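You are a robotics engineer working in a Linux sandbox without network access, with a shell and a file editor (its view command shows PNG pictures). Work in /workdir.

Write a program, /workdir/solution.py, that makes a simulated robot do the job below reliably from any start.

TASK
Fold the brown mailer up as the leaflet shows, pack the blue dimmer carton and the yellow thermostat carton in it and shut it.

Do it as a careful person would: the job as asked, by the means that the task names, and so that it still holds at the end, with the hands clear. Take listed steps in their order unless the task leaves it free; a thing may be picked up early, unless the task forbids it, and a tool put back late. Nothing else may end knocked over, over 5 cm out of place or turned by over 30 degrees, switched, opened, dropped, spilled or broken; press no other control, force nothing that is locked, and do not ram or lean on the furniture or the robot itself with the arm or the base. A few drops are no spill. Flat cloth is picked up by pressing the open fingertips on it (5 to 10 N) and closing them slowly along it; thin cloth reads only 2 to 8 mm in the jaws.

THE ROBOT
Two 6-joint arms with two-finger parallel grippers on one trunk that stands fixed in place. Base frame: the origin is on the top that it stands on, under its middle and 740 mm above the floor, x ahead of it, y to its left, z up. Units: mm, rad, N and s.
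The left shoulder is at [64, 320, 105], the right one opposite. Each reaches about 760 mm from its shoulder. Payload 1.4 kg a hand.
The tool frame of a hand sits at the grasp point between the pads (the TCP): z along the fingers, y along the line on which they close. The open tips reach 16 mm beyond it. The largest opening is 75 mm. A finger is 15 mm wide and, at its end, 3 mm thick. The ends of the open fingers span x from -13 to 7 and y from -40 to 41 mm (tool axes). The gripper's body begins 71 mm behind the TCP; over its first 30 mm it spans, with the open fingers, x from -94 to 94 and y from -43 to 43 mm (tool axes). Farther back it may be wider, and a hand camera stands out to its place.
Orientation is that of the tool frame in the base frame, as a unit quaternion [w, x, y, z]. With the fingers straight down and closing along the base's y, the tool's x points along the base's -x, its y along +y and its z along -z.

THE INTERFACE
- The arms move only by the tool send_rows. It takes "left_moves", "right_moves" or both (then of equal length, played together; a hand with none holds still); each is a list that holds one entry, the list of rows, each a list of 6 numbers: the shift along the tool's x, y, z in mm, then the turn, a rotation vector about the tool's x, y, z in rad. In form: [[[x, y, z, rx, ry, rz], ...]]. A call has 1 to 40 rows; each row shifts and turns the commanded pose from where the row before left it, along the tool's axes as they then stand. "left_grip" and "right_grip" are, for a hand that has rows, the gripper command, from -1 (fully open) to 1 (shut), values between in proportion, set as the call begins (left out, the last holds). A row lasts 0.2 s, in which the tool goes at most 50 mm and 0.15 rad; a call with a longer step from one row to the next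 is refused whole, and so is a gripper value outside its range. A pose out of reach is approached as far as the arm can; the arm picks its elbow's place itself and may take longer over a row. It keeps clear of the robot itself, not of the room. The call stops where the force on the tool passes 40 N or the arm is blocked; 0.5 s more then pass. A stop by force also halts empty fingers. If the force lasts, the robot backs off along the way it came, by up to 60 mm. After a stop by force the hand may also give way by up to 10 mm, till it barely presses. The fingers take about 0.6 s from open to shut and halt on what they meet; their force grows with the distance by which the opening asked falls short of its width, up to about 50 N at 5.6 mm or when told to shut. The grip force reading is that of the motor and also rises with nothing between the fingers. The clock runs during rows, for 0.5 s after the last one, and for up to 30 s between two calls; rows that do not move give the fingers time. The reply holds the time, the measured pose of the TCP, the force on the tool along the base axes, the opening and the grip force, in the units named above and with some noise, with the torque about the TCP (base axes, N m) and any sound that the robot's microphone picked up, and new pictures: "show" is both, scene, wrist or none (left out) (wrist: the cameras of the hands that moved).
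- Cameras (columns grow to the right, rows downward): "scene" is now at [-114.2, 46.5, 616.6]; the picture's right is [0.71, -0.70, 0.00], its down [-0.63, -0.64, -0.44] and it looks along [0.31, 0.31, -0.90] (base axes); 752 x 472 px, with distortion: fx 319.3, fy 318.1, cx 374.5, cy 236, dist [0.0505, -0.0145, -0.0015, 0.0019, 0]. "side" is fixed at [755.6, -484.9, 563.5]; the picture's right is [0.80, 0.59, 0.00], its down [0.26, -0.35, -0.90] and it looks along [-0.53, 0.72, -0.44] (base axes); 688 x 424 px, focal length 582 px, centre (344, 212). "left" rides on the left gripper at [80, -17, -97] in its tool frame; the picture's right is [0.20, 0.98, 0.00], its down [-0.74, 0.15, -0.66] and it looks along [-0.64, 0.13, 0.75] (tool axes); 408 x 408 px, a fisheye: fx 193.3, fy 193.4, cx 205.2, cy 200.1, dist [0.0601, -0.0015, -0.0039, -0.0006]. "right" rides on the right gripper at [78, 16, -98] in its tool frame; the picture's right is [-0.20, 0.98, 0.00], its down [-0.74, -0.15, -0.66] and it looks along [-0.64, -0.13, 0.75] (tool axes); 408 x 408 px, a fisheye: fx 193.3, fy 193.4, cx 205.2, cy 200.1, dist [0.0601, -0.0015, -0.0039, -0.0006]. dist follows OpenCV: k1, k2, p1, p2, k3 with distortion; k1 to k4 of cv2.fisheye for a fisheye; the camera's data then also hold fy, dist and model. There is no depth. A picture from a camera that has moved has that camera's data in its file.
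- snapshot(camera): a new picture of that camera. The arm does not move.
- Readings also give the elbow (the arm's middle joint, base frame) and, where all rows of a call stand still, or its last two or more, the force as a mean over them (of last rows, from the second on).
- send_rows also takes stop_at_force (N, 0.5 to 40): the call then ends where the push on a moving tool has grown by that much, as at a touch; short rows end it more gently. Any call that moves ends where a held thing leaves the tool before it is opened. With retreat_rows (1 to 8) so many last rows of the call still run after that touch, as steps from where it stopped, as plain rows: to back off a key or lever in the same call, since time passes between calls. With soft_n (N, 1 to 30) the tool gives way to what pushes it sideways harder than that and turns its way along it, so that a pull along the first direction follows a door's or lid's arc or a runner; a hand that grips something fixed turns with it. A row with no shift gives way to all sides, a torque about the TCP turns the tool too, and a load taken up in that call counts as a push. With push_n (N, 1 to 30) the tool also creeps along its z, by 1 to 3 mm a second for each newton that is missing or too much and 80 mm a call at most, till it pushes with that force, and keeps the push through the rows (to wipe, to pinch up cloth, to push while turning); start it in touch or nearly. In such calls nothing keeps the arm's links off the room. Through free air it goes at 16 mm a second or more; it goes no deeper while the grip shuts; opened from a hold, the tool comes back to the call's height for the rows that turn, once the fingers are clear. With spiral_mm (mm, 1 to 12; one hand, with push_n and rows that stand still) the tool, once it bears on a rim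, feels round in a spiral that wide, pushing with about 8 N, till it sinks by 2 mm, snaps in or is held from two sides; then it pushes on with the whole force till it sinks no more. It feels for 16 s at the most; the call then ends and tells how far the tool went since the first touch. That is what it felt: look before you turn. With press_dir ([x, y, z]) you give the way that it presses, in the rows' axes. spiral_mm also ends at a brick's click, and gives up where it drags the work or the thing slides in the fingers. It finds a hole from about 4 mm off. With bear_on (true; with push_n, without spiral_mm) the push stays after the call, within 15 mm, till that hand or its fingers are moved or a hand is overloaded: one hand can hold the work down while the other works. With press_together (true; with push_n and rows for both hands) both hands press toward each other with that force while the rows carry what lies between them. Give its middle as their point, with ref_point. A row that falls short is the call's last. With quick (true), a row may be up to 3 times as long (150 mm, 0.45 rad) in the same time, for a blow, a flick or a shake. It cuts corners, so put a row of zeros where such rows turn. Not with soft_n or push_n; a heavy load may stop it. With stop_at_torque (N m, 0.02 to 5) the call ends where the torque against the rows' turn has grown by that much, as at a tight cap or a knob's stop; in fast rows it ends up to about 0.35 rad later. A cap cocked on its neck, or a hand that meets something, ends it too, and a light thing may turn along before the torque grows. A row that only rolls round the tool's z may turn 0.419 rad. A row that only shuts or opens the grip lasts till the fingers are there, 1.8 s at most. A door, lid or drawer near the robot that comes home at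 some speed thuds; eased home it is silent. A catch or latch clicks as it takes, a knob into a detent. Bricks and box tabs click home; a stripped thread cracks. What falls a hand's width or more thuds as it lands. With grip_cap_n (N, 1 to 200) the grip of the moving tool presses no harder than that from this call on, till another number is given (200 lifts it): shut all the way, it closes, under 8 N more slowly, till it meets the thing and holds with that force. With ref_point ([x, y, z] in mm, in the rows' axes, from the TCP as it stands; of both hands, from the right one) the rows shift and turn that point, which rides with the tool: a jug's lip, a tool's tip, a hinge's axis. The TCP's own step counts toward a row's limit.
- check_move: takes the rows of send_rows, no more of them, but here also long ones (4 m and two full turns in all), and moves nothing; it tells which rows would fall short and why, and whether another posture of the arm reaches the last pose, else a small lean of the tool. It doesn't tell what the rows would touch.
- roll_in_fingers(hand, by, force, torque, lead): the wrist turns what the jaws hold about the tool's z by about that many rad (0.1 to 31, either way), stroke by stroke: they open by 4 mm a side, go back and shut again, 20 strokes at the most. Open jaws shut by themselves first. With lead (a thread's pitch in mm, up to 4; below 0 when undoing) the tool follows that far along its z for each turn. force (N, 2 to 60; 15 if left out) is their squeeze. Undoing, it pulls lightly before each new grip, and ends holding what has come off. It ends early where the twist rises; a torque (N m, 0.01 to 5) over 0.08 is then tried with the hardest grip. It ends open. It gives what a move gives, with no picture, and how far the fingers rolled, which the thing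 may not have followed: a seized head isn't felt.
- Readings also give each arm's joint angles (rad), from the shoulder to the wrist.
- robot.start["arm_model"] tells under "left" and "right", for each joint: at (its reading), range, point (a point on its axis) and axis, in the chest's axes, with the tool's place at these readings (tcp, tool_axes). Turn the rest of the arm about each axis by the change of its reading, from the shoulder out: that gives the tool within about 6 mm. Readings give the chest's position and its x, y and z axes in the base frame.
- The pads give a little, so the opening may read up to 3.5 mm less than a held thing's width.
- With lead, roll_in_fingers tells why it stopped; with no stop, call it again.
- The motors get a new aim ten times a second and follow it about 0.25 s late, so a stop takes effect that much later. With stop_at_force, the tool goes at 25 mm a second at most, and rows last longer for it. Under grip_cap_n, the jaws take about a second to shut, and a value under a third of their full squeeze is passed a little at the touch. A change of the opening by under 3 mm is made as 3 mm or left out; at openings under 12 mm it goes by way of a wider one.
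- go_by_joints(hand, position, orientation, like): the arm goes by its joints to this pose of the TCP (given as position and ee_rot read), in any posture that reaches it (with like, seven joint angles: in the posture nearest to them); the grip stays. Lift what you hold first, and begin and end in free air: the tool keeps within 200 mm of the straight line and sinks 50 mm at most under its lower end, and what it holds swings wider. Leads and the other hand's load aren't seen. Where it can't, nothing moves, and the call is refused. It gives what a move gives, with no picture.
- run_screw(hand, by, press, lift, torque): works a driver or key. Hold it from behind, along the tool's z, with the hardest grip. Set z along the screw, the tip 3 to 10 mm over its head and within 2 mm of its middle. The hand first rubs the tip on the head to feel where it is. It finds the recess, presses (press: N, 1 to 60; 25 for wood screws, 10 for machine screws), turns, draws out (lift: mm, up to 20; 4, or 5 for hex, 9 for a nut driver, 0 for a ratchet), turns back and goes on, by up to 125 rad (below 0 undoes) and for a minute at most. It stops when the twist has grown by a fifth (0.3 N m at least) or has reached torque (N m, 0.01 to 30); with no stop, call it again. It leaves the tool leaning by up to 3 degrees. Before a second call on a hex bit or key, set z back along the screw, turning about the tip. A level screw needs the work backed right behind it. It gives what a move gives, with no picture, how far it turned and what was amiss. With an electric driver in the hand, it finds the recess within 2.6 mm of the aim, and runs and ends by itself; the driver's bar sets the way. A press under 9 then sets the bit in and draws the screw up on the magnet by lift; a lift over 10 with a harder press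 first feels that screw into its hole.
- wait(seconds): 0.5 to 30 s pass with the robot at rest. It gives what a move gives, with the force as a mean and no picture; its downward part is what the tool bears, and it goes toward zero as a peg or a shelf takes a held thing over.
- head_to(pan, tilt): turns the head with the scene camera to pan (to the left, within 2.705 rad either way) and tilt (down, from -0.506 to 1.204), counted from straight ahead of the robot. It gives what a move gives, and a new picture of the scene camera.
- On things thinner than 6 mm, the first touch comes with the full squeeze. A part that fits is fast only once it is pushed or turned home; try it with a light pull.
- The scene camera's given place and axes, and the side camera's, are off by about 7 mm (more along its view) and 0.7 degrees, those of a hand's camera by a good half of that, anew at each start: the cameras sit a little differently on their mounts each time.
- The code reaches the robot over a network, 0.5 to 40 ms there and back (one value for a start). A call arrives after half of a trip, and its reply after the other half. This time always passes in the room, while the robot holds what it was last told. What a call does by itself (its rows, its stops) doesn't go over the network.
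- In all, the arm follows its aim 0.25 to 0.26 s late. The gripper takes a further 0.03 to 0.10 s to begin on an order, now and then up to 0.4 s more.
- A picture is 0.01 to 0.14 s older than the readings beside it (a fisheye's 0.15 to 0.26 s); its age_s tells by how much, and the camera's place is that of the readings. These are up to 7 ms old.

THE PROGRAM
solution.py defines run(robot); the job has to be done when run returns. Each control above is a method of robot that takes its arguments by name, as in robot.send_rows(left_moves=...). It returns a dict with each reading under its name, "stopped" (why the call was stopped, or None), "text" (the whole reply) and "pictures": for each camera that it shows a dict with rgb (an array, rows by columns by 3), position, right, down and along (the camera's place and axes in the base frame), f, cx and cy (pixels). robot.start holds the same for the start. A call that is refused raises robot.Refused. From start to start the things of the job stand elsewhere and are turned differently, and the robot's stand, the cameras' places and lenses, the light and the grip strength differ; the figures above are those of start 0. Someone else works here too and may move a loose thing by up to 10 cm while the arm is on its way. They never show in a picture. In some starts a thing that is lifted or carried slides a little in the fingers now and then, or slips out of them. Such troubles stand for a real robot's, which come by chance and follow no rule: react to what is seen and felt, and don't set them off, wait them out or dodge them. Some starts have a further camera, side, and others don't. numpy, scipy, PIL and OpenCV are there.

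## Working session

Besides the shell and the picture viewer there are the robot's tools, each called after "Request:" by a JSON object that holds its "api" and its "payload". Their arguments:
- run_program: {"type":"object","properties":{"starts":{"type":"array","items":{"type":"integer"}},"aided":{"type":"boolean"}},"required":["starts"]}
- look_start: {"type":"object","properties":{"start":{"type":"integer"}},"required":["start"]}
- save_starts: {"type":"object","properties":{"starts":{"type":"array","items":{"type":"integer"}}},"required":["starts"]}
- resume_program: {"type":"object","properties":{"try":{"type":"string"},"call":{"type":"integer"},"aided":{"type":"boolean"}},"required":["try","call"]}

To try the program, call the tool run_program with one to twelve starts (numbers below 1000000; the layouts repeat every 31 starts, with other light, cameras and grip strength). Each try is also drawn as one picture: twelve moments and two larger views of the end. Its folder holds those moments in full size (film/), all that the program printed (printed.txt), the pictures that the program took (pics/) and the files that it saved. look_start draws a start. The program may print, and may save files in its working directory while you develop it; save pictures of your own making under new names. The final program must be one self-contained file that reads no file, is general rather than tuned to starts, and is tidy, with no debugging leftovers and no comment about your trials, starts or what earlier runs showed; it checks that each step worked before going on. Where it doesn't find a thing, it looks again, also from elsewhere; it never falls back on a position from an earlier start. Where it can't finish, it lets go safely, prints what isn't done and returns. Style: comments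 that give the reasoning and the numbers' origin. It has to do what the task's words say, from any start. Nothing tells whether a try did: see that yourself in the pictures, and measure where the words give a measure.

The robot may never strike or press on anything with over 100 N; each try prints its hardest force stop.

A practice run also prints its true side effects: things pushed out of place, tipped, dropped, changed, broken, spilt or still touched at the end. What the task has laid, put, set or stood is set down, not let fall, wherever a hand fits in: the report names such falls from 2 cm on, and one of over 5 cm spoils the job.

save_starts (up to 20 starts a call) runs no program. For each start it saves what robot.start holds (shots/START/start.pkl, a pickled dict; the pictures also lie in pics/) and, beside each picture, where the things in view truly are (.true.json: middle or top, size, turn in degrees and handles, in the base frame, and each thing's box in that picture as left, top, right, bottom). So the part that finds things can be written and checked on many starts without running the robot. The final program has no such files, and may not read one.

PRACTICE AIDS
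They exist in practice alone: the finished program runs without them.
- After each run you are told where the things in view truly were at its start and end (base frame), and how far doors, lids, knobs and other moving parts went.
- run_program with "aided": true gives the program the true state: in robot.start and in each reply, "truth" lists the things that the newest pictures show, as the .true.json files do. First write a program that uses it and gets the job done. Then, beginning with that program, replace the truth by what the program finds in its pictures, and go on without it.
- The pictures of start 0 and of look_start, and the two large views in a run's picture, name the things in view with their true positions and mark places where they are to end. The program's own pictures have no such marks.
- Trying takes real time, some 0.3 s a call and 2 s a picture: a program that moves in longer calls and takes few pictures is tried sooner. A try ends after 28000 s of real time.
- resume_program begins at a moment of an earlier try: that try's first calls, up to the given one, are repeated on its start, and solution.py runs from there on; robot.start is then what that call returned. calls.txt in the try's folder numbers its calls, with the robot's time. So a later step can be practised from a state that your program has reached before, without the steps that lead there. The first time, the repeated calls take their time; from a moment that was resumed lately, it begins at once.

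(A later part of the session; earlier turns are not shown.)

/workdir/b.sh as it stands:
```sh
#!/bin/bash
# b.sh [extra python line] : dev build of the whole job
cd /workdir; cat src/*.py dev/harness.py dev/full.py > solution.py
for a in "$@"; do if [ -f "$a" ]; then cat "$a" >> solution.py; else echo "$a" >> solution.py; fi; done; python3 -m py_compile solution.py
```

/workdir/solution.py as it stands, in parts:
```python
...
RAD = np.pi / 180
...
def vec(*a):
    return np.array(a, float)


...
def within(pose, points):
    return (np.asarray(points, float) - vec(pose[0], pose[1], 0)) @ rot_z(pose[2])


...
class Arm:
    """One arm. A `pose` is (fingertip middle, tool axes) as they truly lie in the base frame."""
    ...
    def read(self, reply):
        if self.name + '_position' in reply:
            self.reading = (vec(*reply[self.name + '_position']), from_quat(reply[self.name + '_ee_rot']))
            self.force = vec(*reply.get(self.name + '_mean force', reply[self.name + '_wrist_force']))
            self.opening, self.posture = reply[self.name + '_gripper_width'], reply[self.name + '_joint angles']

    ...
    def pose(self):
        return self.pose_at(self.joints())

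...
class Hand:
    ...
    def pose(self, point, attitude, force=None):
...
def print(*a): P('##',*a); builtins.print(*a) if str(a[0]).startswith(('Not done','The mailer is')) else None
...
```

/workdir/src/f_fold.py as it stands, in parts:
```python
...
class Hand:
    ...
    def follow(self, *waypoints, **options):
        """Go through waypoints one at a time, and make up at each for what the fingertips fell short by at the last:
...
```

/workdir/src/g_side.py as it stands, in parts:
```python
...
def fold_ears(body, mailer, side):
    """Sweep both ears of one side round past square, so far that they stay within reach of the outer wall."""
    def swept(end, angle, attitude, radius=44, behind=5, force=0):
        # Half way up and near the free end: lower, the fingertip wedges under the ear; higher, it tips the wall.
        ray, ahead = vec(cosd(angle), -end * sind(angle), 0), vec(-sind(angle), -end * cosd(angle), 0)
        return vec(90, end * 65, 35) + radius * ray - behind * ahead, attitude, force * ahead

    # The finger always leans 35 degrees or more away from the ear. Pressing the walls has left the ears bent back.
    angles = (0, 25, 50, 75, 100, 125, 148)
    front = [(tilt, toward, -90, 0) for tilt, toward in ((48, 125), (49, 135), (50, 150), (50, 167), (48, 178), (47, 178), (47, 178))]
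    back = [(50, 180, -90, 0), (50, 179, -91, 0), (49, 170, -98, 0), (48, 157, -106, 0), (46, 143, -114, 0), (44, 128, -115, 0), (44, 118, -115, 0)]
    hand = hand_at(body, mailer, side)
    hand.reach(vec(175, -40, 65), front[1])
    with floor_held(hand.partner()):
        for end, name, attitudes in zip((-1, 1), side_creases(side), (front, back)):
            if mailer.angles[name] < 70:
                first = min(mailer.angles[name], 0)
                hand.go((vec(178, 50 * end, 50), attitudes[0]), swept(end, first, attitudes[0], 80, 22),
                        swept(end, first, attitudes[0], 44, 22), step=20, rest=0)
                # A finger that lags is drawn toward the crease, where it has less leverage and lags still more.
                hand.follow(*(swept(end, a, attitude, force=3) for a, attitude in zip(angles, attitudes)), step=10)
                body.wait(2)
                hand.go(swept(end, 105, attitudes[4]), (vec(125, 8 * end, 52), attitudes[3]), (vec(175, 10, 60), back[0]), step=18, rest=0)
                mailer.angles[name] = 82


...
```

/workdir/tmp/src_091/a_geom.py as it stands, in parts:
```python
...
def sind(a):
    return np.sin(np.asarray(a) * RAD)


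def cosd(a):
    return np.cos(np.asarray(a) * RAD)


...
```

```bash
cd /workdir && python3 tmp/lg.py 091_start14 140 182 | grep -v "^[0-9]* t[0-9]* [a-z]* *|  *$" | cut -c1-230
```

```text
140 t323  | l 4,-58,37 e0,-2,1 F-1,0,1 w40 | M=293,4,-101 rfe=-32 fw=90 lfe=-32 rbe=-34 bw=89 lbe=-34 tf=-1  
141 t324  | l 4,-58,87 e0,-1,-4 F0,0,-1 w40 |   
144 t339  | r 177,-37,66 e2,0,1 F1,-6,-3 w0 |   
145 t343  | l -36,-9,89 e-1,-1,0 F0,1,0 w0 | bw=88  
147 t346  | l -25,-9,14 e0,-1,2 F0,1,4 w0 | bw=86  
148 t350  | l -28,-12,2 e47,47,46 F1,0,19 w0 | bw=85  
149 t352  | r 119,-104,33 e2,0,-2 F1,-1,0 w0 |   
150 t354  | r 136,-60,39 e0,-2,-0 F0,-1,1 w0 | rfe=5  
151 t355  | r 135,-65,37 e0,-2,1 F1,1,2 w0 | rfe=-1  
152 t356  | r 127,-48,39 e2,-2,-3 F-5,-2,4 w0 | rfe=20 fw=92  
153 t358  | r 122,-45,30 e5,-15,-11 F3,-3,1 w0 | rfe=26 fw=95  
154 t359  | r 124,-42,29 e6,-19,-16 F1,-5,-1 w0 | M=294,5,-100 rfe=30 fw=94  
155 t360  | l -26,-13,2 e51,46,46 F-1,1,19 w0 | r 109,-50,33 e5,-22,-12 F1,-7,-1 w0 | M=302,7,-95 rfe=35  
156 t361  | r 109,-50,32 e6,-25,-15 F2,-7,-1 w0 | M=304,8,-94 rfe=36  
157 t363  | l -26,-14,2 e51,47,46 F-2,2,20 w0 | r 100,-56,35 e13,-19,-12 F9,-10,2 w0 | M=312,14,-89 rfe=38 bw=84  
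158 t364  | l -25,-13,2 e47,48,46 F-4,1,21 w0 | r 85,-66,30 e20,-15,-15 F15,-5,2 w0 | M=315,20,-87 rfe=44 fw=93 rwt=1  
159 t365  | l -24,-15,2 e44,48,46 F-4,1,21 w0 | r 86,-66,30 e25,-16,-19 F16,-6,5 w0 | M=317,24,-87  
160 t366  | l -23,-16,1 e40,49,45 F-6,1,23 w0 | r 80,-72,27 e32,-7,-23 F16,-2,5 w0 | M=318,29,-87 rfe=47 rwt=0  
161 t367  | r 79,-73,27 e35,-2,-26 F16,0,5 w0 |   
162 t370 wait | M=318,30,-87  
163 t372  | r 199,-57,60 e1,-1,-0 F-4,-3,-2 w0 | M=317,30,-87 rfe=17 fw=92  
164 t375  | r 163,53,35 e1,-1,-0 F3,9,-1 w0 |   
165 t377  | r 168,-2,33 e1,1,-2 F0,2,-0 w0 |   
166 t378  | r 171,7,36 e1,-2,-1 F-1,-1,0 w0 |   
167 t379  | r 163,-3,37 e1,0,-1 F1,1,-1 w0 | M=317,29,-87  
168 t380  | r 150,-16,36 e1,-1,-1 F1,2,-1 w0 |   
169 t381  | r 132,-18,39 e1,-1,-1 F1,4,-1 w0 |   
170 t383  | r 113,-14,41 e2,-2,-2 F-3,6,-0 w0 |   
171 t384  | r 113,-21,39 e1,-1,0 F1,3,0 w0 | rfe=16 fw=91  
172 t385  | r 96,-8,39 e1,-2,-0 F2,0,-0 w0 | fw=90  
173 t386  | r 91,3,35 e1,-1,1 F1,-1,-1 w0 |   
175 t391  | r 197,-57,60 e0,-2,-0 F-2,-1,-1 w0 | rfe=9 fw=88  
176 t393  | l -16,-24,86 e0,-1,-3 F1,-1,-2 w0 | M=315,26,-87  
180 t412  | l -45,-62,90 e-2,2,-1 F4,3,3 w50 |   
182 t415  | l -45,-61,38 e-1,-1,1 F-3,-5,-0 w50 |   
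```

```bash
cd /workdir && python3 tmp/lg.py 091_start2 132 170 | grep -v "^[0-9]* t[0-9]* [a-z]* *|  *$" | cut -c1-230
```

```text
132 t324  | l 0,-68,87 e-1,2,-4 F0,0,-1 w40 | M=297,1,-100 llw=-1 lbe=-25 l=-1 tf=-1 rbe=-25 row=1 lfe=-5 bw=86 fw=84 rfe=-12  
135 t338  | r 172,-41,64 e-2,0,-1 F0,2,1 w0 |   
136 t342  | l -37,-8,90 e-1,3,1 F0,0,1 w0 |   
138 t345  | l -26,-11,13 e0,0,1 F0,1,2 w0 |   
139 t349  | l -30,-16,2 e47,45,47 F0,0,18 w0 |   
140 t351  | r 131,-96,33 e2,0,-2 F2,-2,-0 w0 |   
141 t352  | r 135,-62,40 e1,-2,-1 F-2,-3,-2 w0 | fw=85 rfe=11  
142 t353  | r 132,-68,39 e-1,-1,2 F-1,0,1 w0 | rfe=4  
143 t354  | r 125,-53,38 e-1,-3,-3 F1,-2,0 w0 | row=0 fw=96 rfe=16  
144 t356  | r 121,-54,30 e1,-17,-9 F2,-5,2 w0 | M=299,2,-99 rwt=1 row=-1 fw=99 rfe=17  
145 t357  | l -29,-17,2 e49,45,47 F1,1,17 w0 | r 122,-55,31 e1,-18,-12 F0,-5,-4 w0 | M=304,3,-96 row=0 bw=85 fw=97  
146 t358  | l -29,-17,3 e50,45,48 F-3,1,19 w0 | r 112,-53,33 e6,-15,-8 F4,-9,3 w0 | M=309,5,-93 low=2 rwt=4 row=-5 fw=110  
147 t360  | l -29,-17,3 e49,46,48 F-4,1,20 w0 | r 92,-63,36 e6,-11,-5 F5,0,3 w0 | M=317,12,-88 rwt=3 row=-4 fw=112 rfe=14  
148 t361  | r 72,-73,37 e7,-13,-1 F9,-6,6 w0 | M=318,13,-87 low=1 rfe=13  
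149 t362  | l -28,-18,3 e49,47,48 F-3,3,20 w0 | r 71,-71,37 e6,-14,1 F8,-7,6 w0 | M=321,15,-86 bw=84  
150 t363  | r 62,-74,34 e11,-3,2 F11,-4,8 w0 | M=322,17,-84  
152 t368  | r 183,-66,60 e0,0,-0 F-6,-5,-1 w0 | rwt=1 row=0 fw=86 rfe=3  
153 t370  | r 157,41,35 e1,2,-0 F2,0,-0 w0 |   
154 t372  | r 153,-10,33 e-2,3,-2 F1,2,-0 w0 |   
155 t373  | r 159,-1,36 e-1,1,0 F-1,-1,-0 w0 |   
156 t374  | r 152,-14,36 e0,0,-1 F1,2,-1 w0 |   
157 t375  | r 139,-24,37 e1,0,-1 F1,3,1 w0 |   
158 t376  | r 120,-26,39 e0,0,1 F0,1,-0 w0 |   
159 t377  | r 102,-20,42 e0,1,1 F0,0,3 w0 |   
160 t378  | r 101,-28,38 e0,2,2 F1,2,1 w0 | fw=85  
161 t380  | r 85,-16,37 e0,0,-1 F1,-2,-0 w0 | fw=82 rfe=-1  
162 t381  | r 79,-2,37 e0,1,1 F1,-1,-0 w0 |   
164 t386  | r 182,-66,60 e-1,0,0 F-3,-3,-1 w0 |   
165 t388  | l -26,-25,85 e0,1,-4 F0,-1,-2 w0 | M=321,16,-84  
169 t409  | l -47,-75,89 e-3,-1,-1 F-2,0,-1 w50 |   
```

```bash
cd /workdir && cat src/b2_model.py | head -70; cat tmp/lg.py; ls runs | tail -40
```

```text
# ------------------------------------------------------------------ the hinged mailer

def mirrored(half):
    return half + [(-x, y) for x, y in half[::-1]]


def panel_table():
    """name: (parent, a point of the crease, direction away from it, outline), all on the flat blank.
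    Side panels are named with + or - for their side."""
    ear = [(90, 63), (145, 64.5), (145, 103.5), (119.5, 117.3), (90, 119.5)]
    table = {'floor': (None, (0, 59), (0, -1), mirrored([(93.3, -59), (93.3, 59)])),
             'front': ('floor', (0, -59), (0, -1), mirrored([(90, -121.3), (90, -59)])),
             'back': ('floor', (0, 59), (0, 1), mirrored([(90, 59), (90, 122)])),
             'lid': ('back', (0, 122), (0, 1), mirrored([(82.2, 122), (82.2, 236.2)])),
             'tuck': ('lid', (0, 236.2), (0, 1), mirrored([(77, 236.2), (77, 270), (74, 281), (66, 289), (55, 291.5)]))}
    for s, side in ((1, '+'), (-1, '-')):
        for name, parent, x, outline in (
                ('front ear', 'front', 90, [(x, -y) for x, y in ear]), ('back ear', 'back', 90, ear),
                ('outer', 'floor', 93.3, [(93.3, -60), (156.3, -60), (156.3, 60), (93.3, 60)]),
                ('top', 'outer' + side, 156.3, [(156.3, -58), (163.1, -56), (163.1, 56), (156.3, 58)]),
                ('inner', 'top' + side, 163.1, [(163.1, -56), (223, -53), (223, 53), (163.1, 56)]),
                ('wing', 'lid', 82.2, [(82.2, 124), (100, 129), (116, 143.5), (128, 160), (135.5, 173), (135.5, 208),
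                                       (82.2, 227.3)])):
            table[name + side] = (parent, (s * x, 0), (s, 0), [(s * x, y) for x, y in outline])
    return table


PANELS = panel_table()
MID = 1.5                                # the creases lie in the middle of the card


def panel_frames(angles):
    """For each panel the turn and shift that take its flat points to mailer axes; angles in degrees."""
    frames = {None: (np.eye(3), np.zeros(3))}
    for name, (parent, point, away, _) in PANELS.items():
        (R, t), point = frames[parent], vec(*point, MID)
        fold = rot(vec(away[1], -away[0], 0) * angles.get(name, 0) * RAD)
        frames[name] = (R @ fold, t + R @ (point - fold @ point))
    return frames


def on_panel(angles, name, x, y, z=MID):
    R, t = panel_frames(angles)[name]
    return R @ vec(x, y, z) + t


def panel_cloud(outline, spacing=14):
    """Points all over a flat panel."""
    corners = np.array(outline, np.float32)
    (x0, y0), (x1, y1) = corners.min(0), corners.max(0)
    grid = [(x, y) for x in np.linspace(x0, x1, int((x1 - x0) / spacing) + 2)
            for y in np.linspace(y0, y1, int((y1 - y0) / spacing) + 2)]
    return np.array([(x, y, MID) for x, y in grid if cv2.pointPolygonTest(corners, (float(x), float(y)), True) > -4])


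CLOUDS = {name: panel_cloud(panel[3]) for name, panel in PANELS.items()}


SIGN = {1: '+', -1: '-'}


def side_creases(side):
    return [name + SIGN[side] for name in ('front ear', 'back ear', 'outer', 'top', 'inner')]


class Mailer:
    """What is known of the mailer: its pose (x, y, yaw), its creases' angles in degrees, and which sides are locked."""

    def __init__(self, pose, angles=None, locked=()):
# lg.py RUN a b : readings of calls a..b in mailer axes, with the true hinges
import sys,pickle,glob,os,re; sys.path.insert(0,'/workdir'); os.chdir('/workdir/tmp')
from solution import *
import builtins; print=builtins.print
d=(glob.glob(f'../runs/{sys.argv[1]}') or sorted(glob.glob(f'../runs/{sys.argv[1]}*')))[-1]; log=pickle.load(open(d+'/log.pkl','rb')); a,b=int(sys.argv[2]),int(sys.argv[3]); M=None; H={}; last={}
st=pickle.load(open('../shots/0/start.pkl','rb')); arms={n:Arm(n,st) for n in('left','right')}
f=lambda v:','.join(f'{x:.0f}' for x in v).replace('-0,','0,')
for e in log:
    r=e['reply']
    for t in r.get('truth') or []:
        if t['name']=='brown mailer': M=vec(*t['centre'][:2],t['yaw']*RAD); H['M']=f"{f(t['centre'][:2])},{t['yaw']:.0f}"+(f" tilt{t['tilt']}" if t['tilt']>1 else '')
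        elif 'now' in t: H[''.join(w[0] for w in t['name'].split()[2:])]=f"{t['now']:.0f}".replace('-0','0')
    for A in arms.values(): A.read(r)
    if a<=e['n']<=b:
        s=f"{e['n']} t{r.get('t',0):.0f} {'' if e['name']=='send_rows' else e['name'][:4]}"
        for n,A in arms.items():
            A.command,A.offset,_=e['cmd'][n]; p=A.pose()[0]; fr=M if M is not None else np.zeros(3)
            t=f" | {n[0]} {f(within(fr,p))} e{f(rot_z(-fr[2])@(p-A.aim()[0]))} F{f(rot_z(-fr[2])@A.force)} w{A.opening:.0f}"+(f" g{r[n+'_gripper_force']:.0f}" if r.get(n+'_gripper_force',0)>2 and A.opening>.8 else '')
            key=np.r_[p,A.opening,A.aim()[0],r.get(n+'_gripper_force',0)/3]
            if (abs(p[1])<330 or p[2]<100) and (n not in last or abs(key-last[n]).max()>2): s+=t; last[n]=key
        ch={k:v for k,v in H.items() if last.get(k,'0')!=v}; last.update(ch)
        print(s,'|',' '.join(f'{k}={v}' for k,v in ch.items()),r.get('heard') or '',(r.get('stopped') or '')[:50])
084_start2
084_start22
084_start25
084_start3
084_start4
084_start5
084_start6
084_start7
084_start8
085_start25
086_start25
087_start8
088_start0
088_start11
088_start15
088_start2
088_start22
088_start25
088_start3
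088_start4
088_start5
088_start6
088_start7
088_start8
089_start0
090_start1
091_start14
091_start2
091_start23
091_start31
091_start34
091_start35
091_start38
091_start39
091_start42
091_start46
091_start5
091_start56
092_start42
093_start42
```

```bash
cd /workdir && cat > tmp/t10.py <<'EOF'
# ear sweeps: per sweep, finger radius/height, wall tip
import sys,pickle,glob,os,re; sys.path.insert(0,'/workdir'); os.chdir('/workdir/tmp')
from solution import *
import builtins; print=builtins.print
st=pickle.load(open('../shots/0/start.pkl','rb')); arms={n:Arm(n,st) for n in('left','right')}
for d in sorted(glob.glob(f'../runs/{sys.argv[1]}*')):
    if not os.path.exists(d+'/log.pkl'): continue
    log=pickle.load(open(d+'/log.pkl','rb')); M=None; H={}; rows=[]; 
    def flush():
        global rows
        if rows: print(d[8:],rows[0],' '.join(rows[1:6]),'|',rows[-1])
        rows=[]
    cur=None
    for e in log:
        r=e['reply']
        for t in r.get('truth') or []:
            if t['name']=='brown mailer': M=vec(*t['centre'][:2],t['yaw']*RAD)
            elif 'now' in t: H[''.join(w[0] for w in t['name'].split()[2:])]=t['now']
        for A in arms.values(): A.read(r)
        if 'ears in' not in e['tag'] or not e['cmd']: flush(); cur=None; continue
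        n='right' if 'right' in e['tag'] else 'left'; s=1 if n=='right' else -1
        A=arms[n]; A.command,A.offset,_=e['cmd'][n]; p=within(M,A.pose()[0])*[s,1,1]
        end=-1 if p[1]<0 else 1
        if e['name']=='wait': flush(); cur=None; continue
        if cur is None and p[2]<40 and 105<p[0]<140 and 75<abs(p[1])<125 and e['name']=='send_rows':
            cur=end; rows=[f"{e['n']} {n[0]}{'fb'[end>0]} w{H.get('fb'[end>0]+'w',0):.0f} e{H.get(n[0]+'fb'[end>0]+'e',0):.0f}:"]; continue
        if cur is not None:
            k='fb'[cur>0]
            rows.append(f"[r{np.hypot(p[0]-90,p[1]-cur*65):.0f} z{p[2]:.0f} e{H.get(n[0]+k+'e',0):.0f} w{H.get(k+'w',0):.0f}]")
EOF
python3 tmp/t10.py 091 | cut -c1-190
```

```text
091_start14 149 rf w90 e-32: [r46 z39 e5 w90] [r45 z37 e-1 w90] [r40 z39 e20 w92] [r38 z30 e26 w95] [r41 z29 e30 w94] | [r14 z27 e47 w93]
091_start14 194 rf w85 e9: [r49 z41 e11 w85] [r44 z39 e11 w85] [r43 z39 e26 w85] [r42 z30 e40 w88] [r42 z32 e68 w91] | [r41 z34 e153 w80]
091_start14 205 rb w83 e-34: [r45 z32 e15 w87] [r44 z37 e5 w87] [r42 z35 e19 w87] [r39 z38 e43 w87] [r37 z37 e72 w87] | [r39 z42 e141 w68]
091_start14 234 lf w78 e-26: [r46 z41 e8 w89] [r42 z39 e2 w89] [r40 z39 e22 w90] [r43 z30 e40 w91] [r42 z32 e70 w91] | [r42 z33 e154 w77]
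091_start14 245 lb w70 e-34: [r42 z33 e14 w88] [r43 z37 e6 w88] [r43 z35 e20 w88] [r37 z37 e46 w88] [r37 z36 e71 w88] | [r46 z39 e135 w74]
091_start2 140 rf w84 e-12: [r45 z40 e11 w85] [r42 z39 e4 w85] [r37 z38 e16 w96] [r33 z30 e17 w99] [r34 z31 e17 w97] | [r30 z34 e13 w112]
091_start2 192 rf w79 e-1: [r44 z39 e12 w85] [r41 z39 e6 w86] [r38 z38 e17 w95] [r31 z29 e18 w98] [r32 z32 e19 w97] | [r28 z34 e13 w113]
091_start2 238 rf w80 e2: [r46 z41 e13 w84] [r42 z39 e6 w84] [r38 z38 e19 w92] [r34 z28 e20 w97] [r35 z28 e22 w96] | [r22 z34 e42 w94]
091_start2 284 rf w73 e16: [r44 z43 e24 w74] [r44 z35 e22 w74] [r38 z40 e32 w79] [r38 z31 e45 w85] [r38 z33 e72 w85] | [r40 z36 e147 w73]
091_start2 295 rb w79 e-25: [r44 z35 e13 w86] [r44 z36 e2 w86] [r42 z35 e15 w86] [r40 z37 e38 w87] [r40 z37 e73 w87] | [r43 z36 e153 w78]
091_start2 324 lf w71 e-4: [r47 z41 e12 w82] [r44 z37 e4 w82] [r40 z39 e21 w90] [r41 z29 e36 w92] [r40 z34 e70 w92] | [r40 z36 e148 w72]
091_start2 335 lb w78 e-25: [r44 z33 e18 w85] [r44 z35 e6 w85] [r44 z36 e20 w85] [r40 z37 e45 w85] [r40 z36 e72 w85] | [r41 z38 e141 w69]
091_start23 134 lf w89 e-37: [r46 z44 e6 w90] [r43 z40 e1 w90] [r42 z34 e15 w91] [r38 z29 e34 w94] [r41 z32 e34 w94] | [r42 z34 e155 w81]
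091_start23 146 lb w84 e-37: [r45 z33 e15 w87] [r45 z39 e4 w87] [r45 z33 e21 w87] [r41 z37 e44 w87] [r40 z38 e72 w87] | [r44 z41 e146 w77]
091_start23 177 rf w81 e-33: [r45 z42 e7 w92] [r43 z38 e-1 w92] [r41 z39 e20 w92] [r42 z31 e39 w92] [r42 z31 e69 w92] | [r42 z35 e150 w77]
091_start23 188 rb w78 e-37: [r41 z33 e19 w85] [r43 z36 e7 w85] [r42 z34 e18 w85] [r37 z38 e45 w85] [r34 z38 e73 w85] | [r38 z39 e144 w68]
091_start34 128 lf w90 e-37: [r45 z42 e10 w92] [r43 z37 e3 w92] [r41 z42 e24 w94] [r45 z35 e21 w94] [r41 z29 e35 w94] | [r43 z34 e152 w81]
091_start34 141 lb w82 e-35: [r41 z31 e14 w84] [r44 z35 e3 w84] [r42 z35 e16 w84] [r37 z37 e42 w84] [r34 z38 e70 w84] | [r39 z38 e157 w80]
091_start34 170 rf w80 e-33: [r45 z36 e5 w90] [r38 z42 e24 w92] [r42 z38 e21 w92] [r43 z35 e45 w92] [r44 z30 e71 w92] | [r46 z34 e153 w78]
091_start34 181 rb w80 e-34: [r40 z34 e17 w82] [r41 z33 e10 w82] [r39 z36 e23 w82] [r34 z37 e48 w82] [r31 z38 e78 w82] | [r39 z32 e146 w71]
091_start35 132 lf w90 e-36: [r49 z40 e8 w91] [r44 z39 e2 w91] [r42 z39 e19 w92] [r40 z30 e29 w94] [r42 z27 e30 w94] | [r42 z34 e154 w81]
091_start35 145 lb w83 e-37: [r43 z31 e16 w84] [r45 z36 e5 w84] [r42 z34 e20 w84] [r37 z37 e43 w84] [r34 z39 e72 w84] | [r38 z40 e145 w69]
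091_start35 174 rf w80 e-31: [r45 z39 e8 w90] [r41 z37 e1 w90] [r36 z40 e20 w92] [r43 z37 e47 w92] [r41 z29 e71 w92] | [r44 z34 e152 w77]
091_start35 185 rb w81 e-36: [r40 z34 e17 w83] [r43 z35 e9 w83] [r40 z37 e24 w83] [r35 z36 e48 w83] [r33 z38 e76 w83] | [r41 z34 e147 w72]
091_start38 140 lf w89 e-40: [r48 z43 e6 w91] [r43 z39 e-1 w91] [r44 z37 e18 w92] [r43 z30 e36 w92] [r43 z32 e68 w92] | [r43 z34 e154 w81]
091_start38 151 lb w83 e-36: [r42 z35 e17 w85] [r45 z37 e5 w85] [r44 z35 e20 w85] [r39 z36 e44 w85] [r37 z37 e70 w85] | [r38 z40 e150 w81]
091_start38 171 rf w81 e-37: [r44 z44 e9 w92] [r41 z39 e1 w92] [r42 z34 e18 w92] [r41 z31 e41 w92] [r42 z33 e74 w92] | [r44 z34 e152 w78]
091_start38 182 rb w81 e-36: [r40 z34 e12 w87] [r42 z36 e1 w87] [r41 z34 e17 w87] [r36 z37 e41 w87] [r35 z37 e72 w87] | [r44 z39 e141 w72]
091_start39 141 lf w86 e-12: [r49 z40 e12 w86] [r45 z39 e6 w86] [r43 z37 e17 w95] [r37 z25 e23 w96] [r40 z31 e28 w95] | [r33 z34 e167 w68]
091_start39 155 lb w86 e-44: [r64 z33 e-37 w86] [r62 z37 e-37 w86] [r65 z35 e-37 w86] [r63 z38 e-37 w86] [r61 z38 e-37 w86] | [r44 z38 e-37 w86]
091_start39 177 lb w86 e-37: [r44 z33 e11 w89] [r46 z38 e1 w89] [r45 z35 e19 w89] [r41 z36 e42 w89] [r42 z37 e71 w89] | [r44 z40 e140 w81]
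091_start39 208 rf w69 e-12: [r44 z40 e7 w86] [r41 z41 e3 w86] [r39 z36 e14 w92] [r37 z29 e33 w92] [r42 z34 e44 w92] | [r42 z34 e153 w72]
091_start39 220 rb w81 e-36: [r42 z33 e18 w86] [r42 z36 e8 w86] [r43 z36 e25 w86] [r40 z36 e48 w86] [r39 z37 e74 w86] | [r46 z39 e142 w70]
091_start42 137 rf w89 e-38: [r44 z44 e7 w92] [r41 z40 e-2 w92] [r41 z38 e19 w92] [r38 z29 e34 w92] [r41 z34 e43 w93] | [r40 z33 e158 w82]
091_start42 149 rb w84 e-36: [r42 z34 e16 w87] [r44 z37 e7 w87] [r45 z35 e21 w87] [r41 z36 e44 w87] [r41 z37 e73 w87] | [r47 z41 e142 w71]
091_start42 180 lf w81 e-34: [r45 z44 e7 w91] [r44 z36 e-1 w91] [r41 z40 e21 w92] [r42 z29 e36 w92] [r40 z30 e64 w92] | [r43 z35 e149 w77]
091_start42 191 lb w72 e-36: [r43 z33 e14 w86] [r45 z36 e8 w86] [r43 z34 e21 w86] [r39 z37 e45 w86] [r39 z39 e72 w86] | [r40 z39 e141 w70]
091_start46 138 lf w90 e-38: [r46 z34 e10 w91] [r42 z37 e7 w91] [r36 z37 e19 w92] [r31 z37 e25 w95] [r38 z31 e26 w95] | [r29 z34 e86 w89]
091_start46 229 lf w81 e62: [r53 z38 e62 w81] [r47 z37 e62 w81] [r44 z43 e62 w81] [r49 z36 e62 w81] [r49 z36 e62 w81] | [r41 z32 e150 w81]
091_start46 242 lb w79 e-27: [r46 z33 e11 w84] [r47 z35 e5 w84] [r43 z37 e17 w84] [r36 z38 e39 w86] [r30 z38 e68 w86] | [r34 z34 e152 w79]
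091_start46 271 rf w82 e-42: [r48 z40 e8 w88] [r45 z37 e2 w88] [r42 z39 e24 w89] [r48 z35 e46 w89] [r45 z31 e69 w89] | [r43 z34 e148 w77]
091_start46 282 rb w79 e-28: [r43 z35 e11 w86] [r45 z35 e4 w86] [r43 z36 e17 w86] [r36 z37 e42 w86] [r34 z37 e70 w86] | [r43 z37 e138 w67]
091_start56 133 lf w89 e-39: [r47 z44 e5 w91] [r43 z38 e-0 w91] [r42 z38 e20 w91] [r41 z29 e37 w92] [r45 z34 e42 w93] | [r40 z35 e154 w81]
091_start56 145 lb w83 e-36: [r45 z33 e15 w86] [r45 z37 e4 w86] [r44 z34 e19 w86] [r42 z37 e45 w86] [r40 z37 e70 w86] | [r44 z39 e141 w69]
091_start56 175 rf w80 e-34: [r45 z41 e6 w90] [r42 z40 e0 w90] [r39 z40 e21 w92] [r39 z29 e38 w92] [r44 z34 e46 w92] | [r43 z35 e149 w78]
091_start56 187 rb w71 e-36: [r44 z35 e11 w87] [r44 z36 e2 w87] [r43 z35 e15 w87] [r40 z36 e38 w87] [r37 z36 e69 w87] | [r45 z39 e142 w72]
```

```bash
cd /workdir && cat > tmp/e3.py <<'EOF'
import sys; sys.path.insert(0,'/workdir/tmp'); from ed import *
sub('g_side','''    def swept(end, angle, attitude, radius=44, behind=5, force=0):
        # Half way up and near the free end: lower, the fingertip wedges under the ear; higher, it tips the wall.
        ray, ahead = vec(cosd(angle), -end * sind(angle), 0), vec(-sind(angle), -end * cosd(angle), 0)
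        return vec(90, end * 65, 35) + radius * ray - behind * ahead, attitude, force * ahead
''','''    def swept(end, angle, attitude, radius=46, behind=5, force=0):
        # Near the free end, low at first and then rising: else the push tips the wall, and the ear's corner jams on the side flap.
        ray, ahead = vec(cosd(angle), -end * sind(angle), 0), vec(-sind(angle), -end * cosd(angle), 0)
        return vec(90, end * 65, np.interp(angle, (25, 60), (26, 35))) + radius * ray - behind * ahead, attitude, force * ahead
''')
sub('g_side','''    angles = (0, 25, 50, 75, 100, 125, 148)
''','''    angles, forces = (0, 25, 50, 75, 100, 125, 148), (1, 2, 4.5, 3.5, 3, 3, 3)
''')
sub('g_side','''swept(end, first, attitudes[0], 44, 22), step=20''','''swept(end, first, attitudes[0], 46, 22), step=20''')
sub('g_side','''hand.follow(*(swept(end, a, attitude, force=3) for a, attitude in zip(angles, attitudes)), step=10)''',
'''hand.follow(*(swept(end, a, attitude, force=force) for a, attitude, force in zip(angles, attitudes, forces)), step=10)''')
EOF
python3 tmp/e3.py && ./b.sh && export OMP_NUM_THREADS=1 OPENBLAS_NUM_THREADS=1 && (W=1 python3 tmp/dry.py 0 2 15 > tmp/d1.txt 2>&1 & W=1 python3 tmp/dry.py 22 23 14 3 > tmp/d2.txt 2>&1; wait); cat tmp/d1.txt tmp/d2.txt | grep -v "ideal\|^The mailer\|carry to\|why (0\.[0-5]\|^wall\|stroke from" | uniq -c | cut -c5-150
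```

```text
  1 ######## 0
  1    plan raise the back wall: here inf -> [255.  55. -16.] 0.59 cpu3
  1    plan raise the back wall: here 0.59 cpu10
  1    plan fold the left ears in: here inf -> [280. -20. -90.] 0.38 cpu11
  1    plan fold the right ears in: here inf -> [265.  40. -80.] 0.51 cpu13
  1    plan crease the left side wall: here inf -> [280.   0. -90.] 0.37 cpu14
  1    plan roll the left side wall over: here 0.73 -> [280. -40. -90.] 0.41 cpu16
  1    plan roll the right side wall over: here 0.74 -> [280.  40. -90.] 0.42 cpu17
  1    plan pack the blue dimmer carton: here 1.58 -> [235. -20. -90.] 0.47 cpu18
  1    plan fold the wings and the tuck: here inf -> [250.  20. -80.] 0.97 cpu26
  1       why (0.76, 'move', 'lean / (12 * RAD))', 'left', 'fold_wings', 1869, '[234. 169. 135.]')
  1    plan lower the lid: here 0.97 -> [220.  40. -90.] 0.51 cpu27
  1 ## The mailer is folded, packed and shut.
  1 calls 431 t 983.4999999999994 cpu 29 05:09:11
  1 ######## 2
  1    plan raise the back wall: here inf -> [195.  35. -16.] 0.86 cpu7
  1       why (0.62, 'lay', '.75 - np.linalg.norm(c', '', 'strain', 2116, '')
  1    plan raise the back wall: here 0.99 cpu13
  1       why (0.72, 'lay', '.75 - np.linalg.norm(c', '', 'strain', 2116, '')
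  1    plan raise the front wall: here 0.86 -> [195.  95. -16.] 0.60 cpu14
  1    plan fold the right ears in: here inf -> [ 295.    0. -100.] 0.38 cpu16
  1    plan fold the left ears in: here inf -> [310.   0. -90.] 0.34 cpu17
  1 ## The mailer is folded, packed and shut.
  1 calls 388 t 881.2 cpu 24 05:09:04
  1 ######## 15
  1    plan raise the back wall: here inf -> [ 240. -115.  186.] 1.76 cpu40
  1       why (1.37, 'move', 'lean / (12 * RAD))', 'right', 'raise_back_wall', 1504, '[ 254. -343.  206.]')
  1    plan raise the back wall: here 1.91 cpu55
  1       why (1.53, 'move', '1 - (self.gaps(balls[:', 'left', 'raise_back_wall', 1508, '[260.  -2. -38.]')
  1    plan raise the front wall: here 0.74 cpu56
  1    plan fold the left ears in: here inf -> [220. -40. -90.] 0.51 cpu56
  1    plan fold the right ears in: here inf -> [220.  40. -90.] 0.51 cpu58
  1    plan crease the left side wall: here inf -> [250. -80. -80.] 0.61 cpu60
  1    plan crease the right side wall: here inf -> [235.   0. -80.] 0.53 cpu62
  1    plan roll the left side wall over: here inf -> [ 280. -100.  -90.] 0.55 cpu63
  1    plan roll the right side wall over: here 0.91 -> [295. -80. -90.] 0.50 cpu65
  1    plan pack the blue dimmer carton: here 0.50 cpu65
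  1    plan pack the yellow thermostat carton: here 0.50 cpu66
  1    plan fold the wings and the tuck: here inf -> [220.   0. -90.] 0.75 cpu69
  1 ## The mailer is folded, packed and shut.
  1 calls 415 t 971.3000000000002 cpu 47 05:10:13
  1 ######## 22
  1    plan raise the back wall: here inf -> [240.  95.  -6.] 1.65 cpu22
  1       why (1.32, 'move', '1 - (self.gaps(balls[:', 'right', 'raise_back_wall', 1508, '[257. -19. -35.]')
  1    plan raise the back wall: here 1.73 cpu40
  1       why (1.41, 'move', '1 - (self.gaps(balls[:', 'right', 'raise_back_wall', 1508, '[251. -17. -36.]')
  1    plan raise the front wall: here 0.83 cpu41
  1    plan fold the right ears in: here inf -> [ 340.  180. -110.] 0.93 cpu45
  1    plan fold the left ears in: here inf -> [ 340.  140. -100.] 1.01 cpu53
  1    plan crease the right side wall: here 1.49 -> [355. 140. -90.] 0.69 cpu54
  1    plan crease the left side wall: here 0.68 -> [340.  60. -90.] 0.49 cpu55
  1    plan roll the right side wall over: here 0.87 -> [340.  80. -90.] 0.53 cpu56
  1    plan roll the left side wall over: here 0.53 cpu57
  1    plan pack the blue dimmer carton: here 0.53 -> [295.  20. -90.] 0.35 cpu57
  1    plan fold the wings and the tuck: here 1.17 -> [310.  20. -90.] 0.38 cpu59
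  1    plan lower the lid: here 1.26 -> [325.  40. -90.] 0.42 cpu60
  1 ## The mailer is folded, packed and shut.
  1 calls 414 t 931.6000000000001 cpu 61 05:10:01
  1 ######## 23
  1    plan raise the back wall: here inf -> [345. -15. 196.] 0.90 cpu20
  1       why (0.74, 'move', '(30 - self.room.suppor', 'right', 'raise_back_wall', 1474, '[390. -98.   4.]')
  1    plan raise the back wall: here 0.64 cpu24
  1    plan fold the left ears in: here inf -> [ 340.  -20. -100.] 0.51 cpu26
  1    plan fold the right ears in: here 0.51 cpu27
  1    plan crease the left side wall: here 0.51 cpu27
  1    plan crease the right side wall: here 0.51 cpu28
  1    plan roll the left side wall over: here 0.51 cpu28
  1    plan roll the right side wall over: here 0.51 -> [295.   0. -90.] 0.33 cpu29
  1    plan fold the wings and the tuck: here 0.58 cpu31
  1 ## The mailer is folded, packed and shut.
  1 calls 381 t 869.5000000000001 cpu 32 05:09:18
  1 ######## 14
  1    plan raise the back wall: here inf -> [285.  15. -16.] 0.30 cpu33
  1    plan fold the right ears in: here inf -> [310.   0. -70.] 0.50 cpu39
  1    plan fold the left ears in: here 0.50 -> [310.   0. -90.] 0.34 cpu40
  1    plan pack the blue dimmer carton: here 1.45 -> [265.   0. -90.] 0.38 cpu44
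  1    plan fold the wings and the tuck: here inf -> [310.  40. -80.] 1.57 cpu57
  1       why (1.38, 'lay', '(45 - self.room.suppor', '', 'strain', 2116, '')
  1    plan lower the lid: here 1.72 -> [265. 100. -90.] 0.56 cpu60
  1 ## The mailer is folded, packed and shut.
  1 calls 404 t 913.5999999999999 cpu 29 05:10:03
  1 ######## 3
  1    plan raise the back wall: here inf -> [315. -35. 186.] 0.47 cpu65
  1    plan fold the left ears in: here inf -> [310. -80. -90.] 0.50 cpu70
  1    plan fold the right ears in: here inf -> [ 325.    0. -110.] 0.54 cpu71
  1    plan crease the left side wall: here 1.51 -> [340. -80. -90.] 0.53 cpu72
  1    plan crease the right side wall: here 0.53 -> [295.   0. -90.] 0.30 cpu73
  1    plan roll the left side wall over: here 1.39 -> [340. -20. -90.] 0.42 cpu74
  1    plan pack the blue dimmer carton: here 1.41 -> [295.   0. -90.] 0.30 cpu76
  1 ## The mailer is folded, packed and shut.
  1 calls 408 t 924.5999999999998 cpu 16 05:10:18
```

```bash
cd /workdir && ./b.sh "NOTES=('crease','roll','tuck','lower','press the lid','fold the wings')" && cp -r src tmp/src_094
```

```text
(no output)
```

Request:
{"api": "run_program", "payload": {"starts": [62,64,65,67,70,71,73,76,77,84,85,87], "aided": true}}

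```text
start 62: the program ran to its end; ended at 1225 s after 521 calls; force stops 0; side effects: none; picture: runs/094_start62/film.png
truly, at the start (base frame, mm): brown mailer middle [206.0, 159.0, 2.0], turned 79.0 degrees; blue dimmer carton middle [198.0, 539.0, 19.0], turned -170.0 degrees; brown mailer inside top [202.0, 159.0, 3.0], turned 79.0 degrees; yellow thermostat carton middle [213.0, 451.0, 17.0], turned -170.0 degrees; order board middle [205.0, 497.0, 4.0], turned -170.0 degrees; brown mailer right inner wall middle [244.0, 349.0, 2.0], turned to 0.0 degrees (shut 90.0, open 0.0); brown mailer right lid wing middle [50.0, 298.0, 2.0], turned to 0.0 degrees (shut 90.0, open 0.0); brown mailer right back ear middle [141.0, 290.0, 2.0], turned to 0.0 degrees (shut 90.0, open 0.0); brown mailer right wall top middle [238.0, 315.0, 2.0], turned to 0.0 degrees (shut 90.0, open 0.0); brown mailer left front ear middle [270.0, 27.0, 2.0], turned to -0.0 degrees (shut 90.0, open 0.0); brown mailer left inner wall middle [167.0, -32.0, 2.0], turned to 0.0 degrees (shut 90.0, open 0.0); brown mailer right outer wall middle [231.0, 281.0, 2.0], turned to -0.0 degrees (shut 90.0, open 0.0); brown mailer left wall top middle [174.0, 2.0, 2.0], turned to 0.0 degrees (shut 90.0, open 0.0); brown mailer left outer wall middle [181.0, 36.0, 2.0], turned to -0.0 degrees (shut 90.0, open 0.0); brown mailer right front ear middle [316.0, 255.0, 2.0], turned to -0.0 degrees (shut 90.0, open 0.0); brown mailer lid middle [30.0, 194.0, 2.0], turned to -0.0 degrees (shut 90.0, open 0.0)
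truly, at the end (base frame, mm): brown mailer middle [261.0, 11.0, 2.0], turned -91.0 degrees; blue dimmer carton middle [250.0, -17.0, 14.0], turned 179.0 degrees; brown mailer inside top [265.0, 11.0, 3.0], turned -91.0 degrees; yellow thermostat carton middle [266.0, 49.0, 12.0], turned 179.0 degrees; order board middle [212.0, 508.0, 4.0], turned -171.0 degrees; brown mailer left wall top middle [263.0, 101.0, 65.0], turned to 83.0 degrees (shut 90.0, open 0.0); brown mailer left outer wall middle [263.0, 105.0, 33.0], turned to 89.6 degrees (shut 90.0, open 0.0); brown mailer left front ear middle [230.0, 102.0, 32.0], turned to 89.5 degrees (shut 90.0, open 0.0); brown mailer left inner wall middle [263.0, 98.0, 34.0], turned to 96.3 degrees (shut 90.0, open 0.0); brown mailer left back ear middle [295.0, 101.0, 31.0], turned to 89.5 degrees (shut 90.0, open 0.0); brown mailer left lid wing middle [263.0, 89.0, 39.0], turned to 100.9 degrees (shut 90.0, open 0.0); brown mailer right wall top middle [259.0, -79.0, 65.0], turned to 82.7 degrees (shut 90.0, open 0.0); brown mailer right outer wall middle [259.0, -82.0, 33.0], turned to 89.6 degrees (shut 90.0, open 0.0); brown mailer right front ear middle [226.0, -78.0, 32.0], turned to 89.5 degrees (shut 90.0, open 0.0); brown mailer right inner wall middle [260.0, -75.0, 34.0], turned to 96.6 degrees (shut 90.0, open 0.0); brown mailer right back ear middle [292.0, -80.0, 31.0], turned to 89.5 degrees (shut 90.0, open 0.0)
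truly, parts that move: brown mailer right inner wall turns from 90 (shut) to 0 (open) degrees: 0 at the start, 0 to 109.4 on the way, 96.6 at the end; brown mailer right lid wing turns from 90 (shut) to 0 (open) degrees: 0 at the start, -2.7 to 172 on the way, 103.1 at the end; brown mailer right back ear turns from 90 (shut) to 0 (open) degrees: 0 at the start, -69.2 to 147.9 on the way, 89.5 at the end; brown mailer right wall top turns from 90 (shut) to 0 (open) degrees: 0 at the start, -1.7 to 129.9 on the way, 82.7 at the end; brown mailer left front ear turns from 90 (shut) to 0 (open) degrees: -0 at the start, -72.1 to 153.7 on the way, 89.5 at the end; brown mailer left inner wall turns from 90 (shut) to 0 (open) degrees: 0 at the start, 0 to 112.5 on the way, 96.3 at the end; brown mailer right outer wall turns from 90 (shut) to 0 (open) degrees: -0 at the start, -1.8 to 90.4 on the way, 89.6 at the end; brown mailer left wall top turns from 90 (shut) to 0 (open) degrees: 0 at the start, -2.1 to 115.2 on the way, 83 at the end
The mailer is folded, packed and shut.

start 64: the program ran to its end; ended at 516 s after 230 calls; force stops 0; side effects: none; picture: runs/094_start64/film.png
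truly, at the start (base frame, mm): brown mailer middle [145.0, -9.0, 2.0], turned -97.0 degrees; blue dimmer carton middle [310.0, -353.0, 19.0], turned 162.0 degrees; brown mailer inside top [149.0, -9.0, 3.0], turned -97.0 degrees; yellow thermostat carton middle [282.0, -438.0, 17.0], turned 162.0 degrees; order board middle [297.0, -394.0, 4.0], turned 162.0 degrees; brown mailer left lid wing middle [336.0, 75.0, 2.0], turned to 0.0 degrees (shut 90.0, open 0.0); brown mailer left back ear middle [247.0, 96.0, 2.0], turned to 0.0 degrees (shut 90.0, open 0.0); brown mailer left inner wall middle [168.0, 184.0, 2.0], turned to 0.0 degrees (shut 90.0, open 0.0); brown mailer left wall top middle [164.0, 150.0, 2.0], turned to 0.0 degrees (shut 90.0, open 0.0); brown mailer left outer wall middle [160.0, 115.0, 2.0], turned to -0.0 degrees (shut 90.0, open 0.0); mailer leaflet middle [540.0, -6.0, 133.0], turned -98.0 degrees; brown mailer lid middle [324.0, -30.0, 2.0], turned to -0.0 degrees (shut 90.0, open 0.0); brown mailer tuck flap middle [408.0, -39.0, 2.0], turned to -0.0 degrees (shut 90.0, open 0.0); brown mailer right inner wall middle [123.0, -202.0, 2.0], turned to 0.0 degrees (shut 90.0, open 0.0); brown mailer back wall middle [235.0, -19.0, 2.0], turned to -0.0 degrees (shut 90.0, open 0.0); brown mailer left front ear middle [70.0, 117.0, 2.0], turned to -0.0 degrees (shut 90.0, open 0.0)
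truly, at the end (base frame, mm): brown mailer middle [191.0, 51.0, 3.0], turned -10.0 degrees; blue dimmer carton middle [310.0, -353.0, 19.0], turned 162.0 degrees; brown mailer inside top [192.0, 55.0, 4.0], turned -10.0 degrees; yellow thermostat carton middle [282.0, -438.0, 17.0], turned 162.0 degrees; order board middle [297.0, -394.0, 4.0], turned 162.0 degrees; brown mailer tuck flap middle [235.0, 312.0, 2.0], turned to 0.2 degrees (shut 90.0, open 0.0); brown mailer lid middle [221.0, 228.0, 2.0], turned to 0.2 degrees (shut 90.0, open 0.0); brown mailer left lid wing middle [117.0, 246.0, 3.0], turned to 1.3 degrees (shut 90.0, open 0.0); brown mailer right lid wing middle [325.0, 211.0, 2.0], turned to 0.4 degrees (shut 90.0, open 0.0); brown mailer back wall middle [206.0, 140.0, 2.0], turned to -0.1 degrees (shut 90.0, open 0.0); brown mailer left back ear middle [91.0, 158.0, 4.0], turned to 1.3 degrees (shut 90.0, open 0.0); brown mailer right back ear middle [320.0, 119.0, 2.0], turned to 0.6 degrees (shut 90.0, open 0.0); brown mailer right front ear middle [292.0, -52.0, 19.0], turned to 0.0 degrees (shut 90.0, open 0.0); brown mailer front wall middle [177.0, -33.0, 20.0], turned to 33.4 degrees (shut 90.0, open 0.0); brown mailer left outer wall middle [68.0, 72.0, 4.0], turned to 0.5 degrees (shut 90.0, open 0.0); brown mailer left wall top middle [33.0, 77.0, 4.0], turned to 0.4 degrees (shut 90.0, open 0.0)
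truly, parts that move: brown mailer left lid wing turns from 90 (shut) to 0 (open) degrees: 0 at the start, 0 to 1.4 on the way, 1.3 at the end; brown mailer left back ear turns from 90 (shut) to 0 (open) degrees: 0 at the start, 0 to 1.4 on the way, 1.3 at the end; brown mailer left inner wall turns from 90 (shut) to 0 (open) degrees: 0 at the start, 0 to 0.5 on the way, 0.5 at the end; brown mailer left wall top turns from 90 (shut) to 0 (open) degrees: 0 at the start, 0 to 0.5 on the way, 0.4 at the end; brown mailer left outer wall turns from 90 (shut) to 0 (open) degrees: -0 at the start, -0.2 to 0.7 on the way, 0.5 at the end; brown mailer lid turns from 90 (shut) to 0 (open) degrees: -0 at the start, -0 to 0.9 on the way, 0.2 at the end; brown mailer tuck flap turns from 90 (shut) to 0 (open) degrees: -0 at the start, -0 to 0.2 on the way, 0.2 at the end; brown mailer right inner wall turns from 90 (shut) to 0 (open) degrees: 0 at the start, -0.1 to 0.3 on the way, 0.2 at the end
Not done: raise the back wall; raise the front wall; fold the right ears in; fold the left ears in; crease the right side wall; crease the left side wall; roll the right side wall over; roll the left side wall over; pack the blue dimmer carton; pack the yellow thermostat carton; fold the wings and the tuck; lower the lid; tuck the lid in; press the lid shut

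start 65: the program ran to its end; ended at 1238 s after 546 calls; force stops 0; side effects: none; picture: runs/094_start65/film.png
truly, at the start (base frame, mm): brown mailer middle [200.0, -86.0, 2.0], turned 121.0 degrees; blue dimmer carton middle [177.0, 238.0, 19.0], turned -86.0 degrees; brown mailer inside top [197.0, -88.0, 3.0], turned 121.0 degrees; yellow thermostat carton middle [267.0, 244.0, 17.0], turned -86.0 degrees; brown mailer left inner wall middle [300.0, -253.0, 2.0], turned to 0.0 degrees (shut 90.0, open 0.0); brown mailer left wall top middle [282.0, -223.0, 2.0], turned to 0.0 degrees (shut 90.0, open 0.0); brown mailer left front ear middle [336.0, -140.0, 2.0], turned to -0.0 degrees (shut 90.0, open 0.0); brown mailer left outer wall middle [264.0, -194.0, 2.0], turned to -0.0 degrees (shut 90.0, open 0.0); order board middle [220.0, 241.0, 4.0], turned -86.0 degrees; brown mailer left back ear middle [183.0, -232.0, 2.0], turned to 0.0 degrees (shut 90.0, open 0.0); brown mailer front wall middle [278.0, -40.0, 2.0], turned to 0.0 degrees (shut 90.0, open 0.0); brown mailer right front ear middle [218.0, 59.0, 2.0], turned to -0.0 degrees (shut 90.0, open 0.0); brown mailer left lid wing middle [99.0, -269.0, 2.0], turned to 0.0 degrees (shut 90.0, open 0.0); brown mailer back wall middle [122.0, -132.0, 2.0], turned to -0.0 degrees (shut 90.0, open 0.0); brown mailer right inner wall middle [101.0, 81.0, 2.0], turned to 0.0 degrees (shut 90.0, open 0.0); brown mailer right wall top middle [119.0, 51.0, 2.0], turned to 0.0 degrees (shut 90.0, open 0.0)
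truly, at the end (base frame, mm): brown mailer middle [259.0, -37.0, 2.0], turned -89.0 degrees; blue dimmer carton middle [177.0, 238.0, 19.0], turned -86.0 degrees; brown mailer inside top [263.0, -37.0, 3.0], turned -89.0 degrees; yellow thermostat carton middle [267.0, 244.0, 17.0], turned -86.0 degrees; order board middle [220.0, 241.0, 4.0], turned -86.0 degrees; brown mailer right lid wing middle [321.0, -142.0, 123.0], turned to -1.2 degrees (shut 90.0, open 0.0); brown mailer right wall top middle [260.0, -128.0, 65.0], turned to 82.9 degrees (shut 90.0, open 0.0); brown mailer right outer wall middle [260.0, -131.0, 33.0], turned to 89.6 degrees (shut 90.0, open 0.0); brown mailer right front ear middle [227.0, -128.0, 32.0], turned to 89.5 degrees (shut 90.0, open 0.0); brown mailer right inner wall middle [260.0, -124.0, 34.0], turned to 96.4 degrees (shut 90.0, open 0.0); brown mailer right back ear middle [293.0, -127.0, 32.0], turned to 89.5 degrees (shut 90.0, open 0.0); brown mailer left lid wing middle [318.0, 69.0, 123.0], turned to -1.3 degrees (shut 90.0, open 0.0); brown mailer left wall top middle [258.0, 53.0, 64.0], turned to 91.2 degrees (shut 90.0, open 0.0); brown mailer left outer wall middle [258.0, 56.0, 33.0], turned to 89.6 degrees (shut 90.0, open 0.0); brown mailer left front ear middle [225.0, 52.0, 32.0], turned to 89.5 degrees (shut 90.0, open 0.0); brown mailer left inner wall middle [258.0, 49.0, 33.0], turned to 88.9 degrees (shut 90.0, open 0.0)
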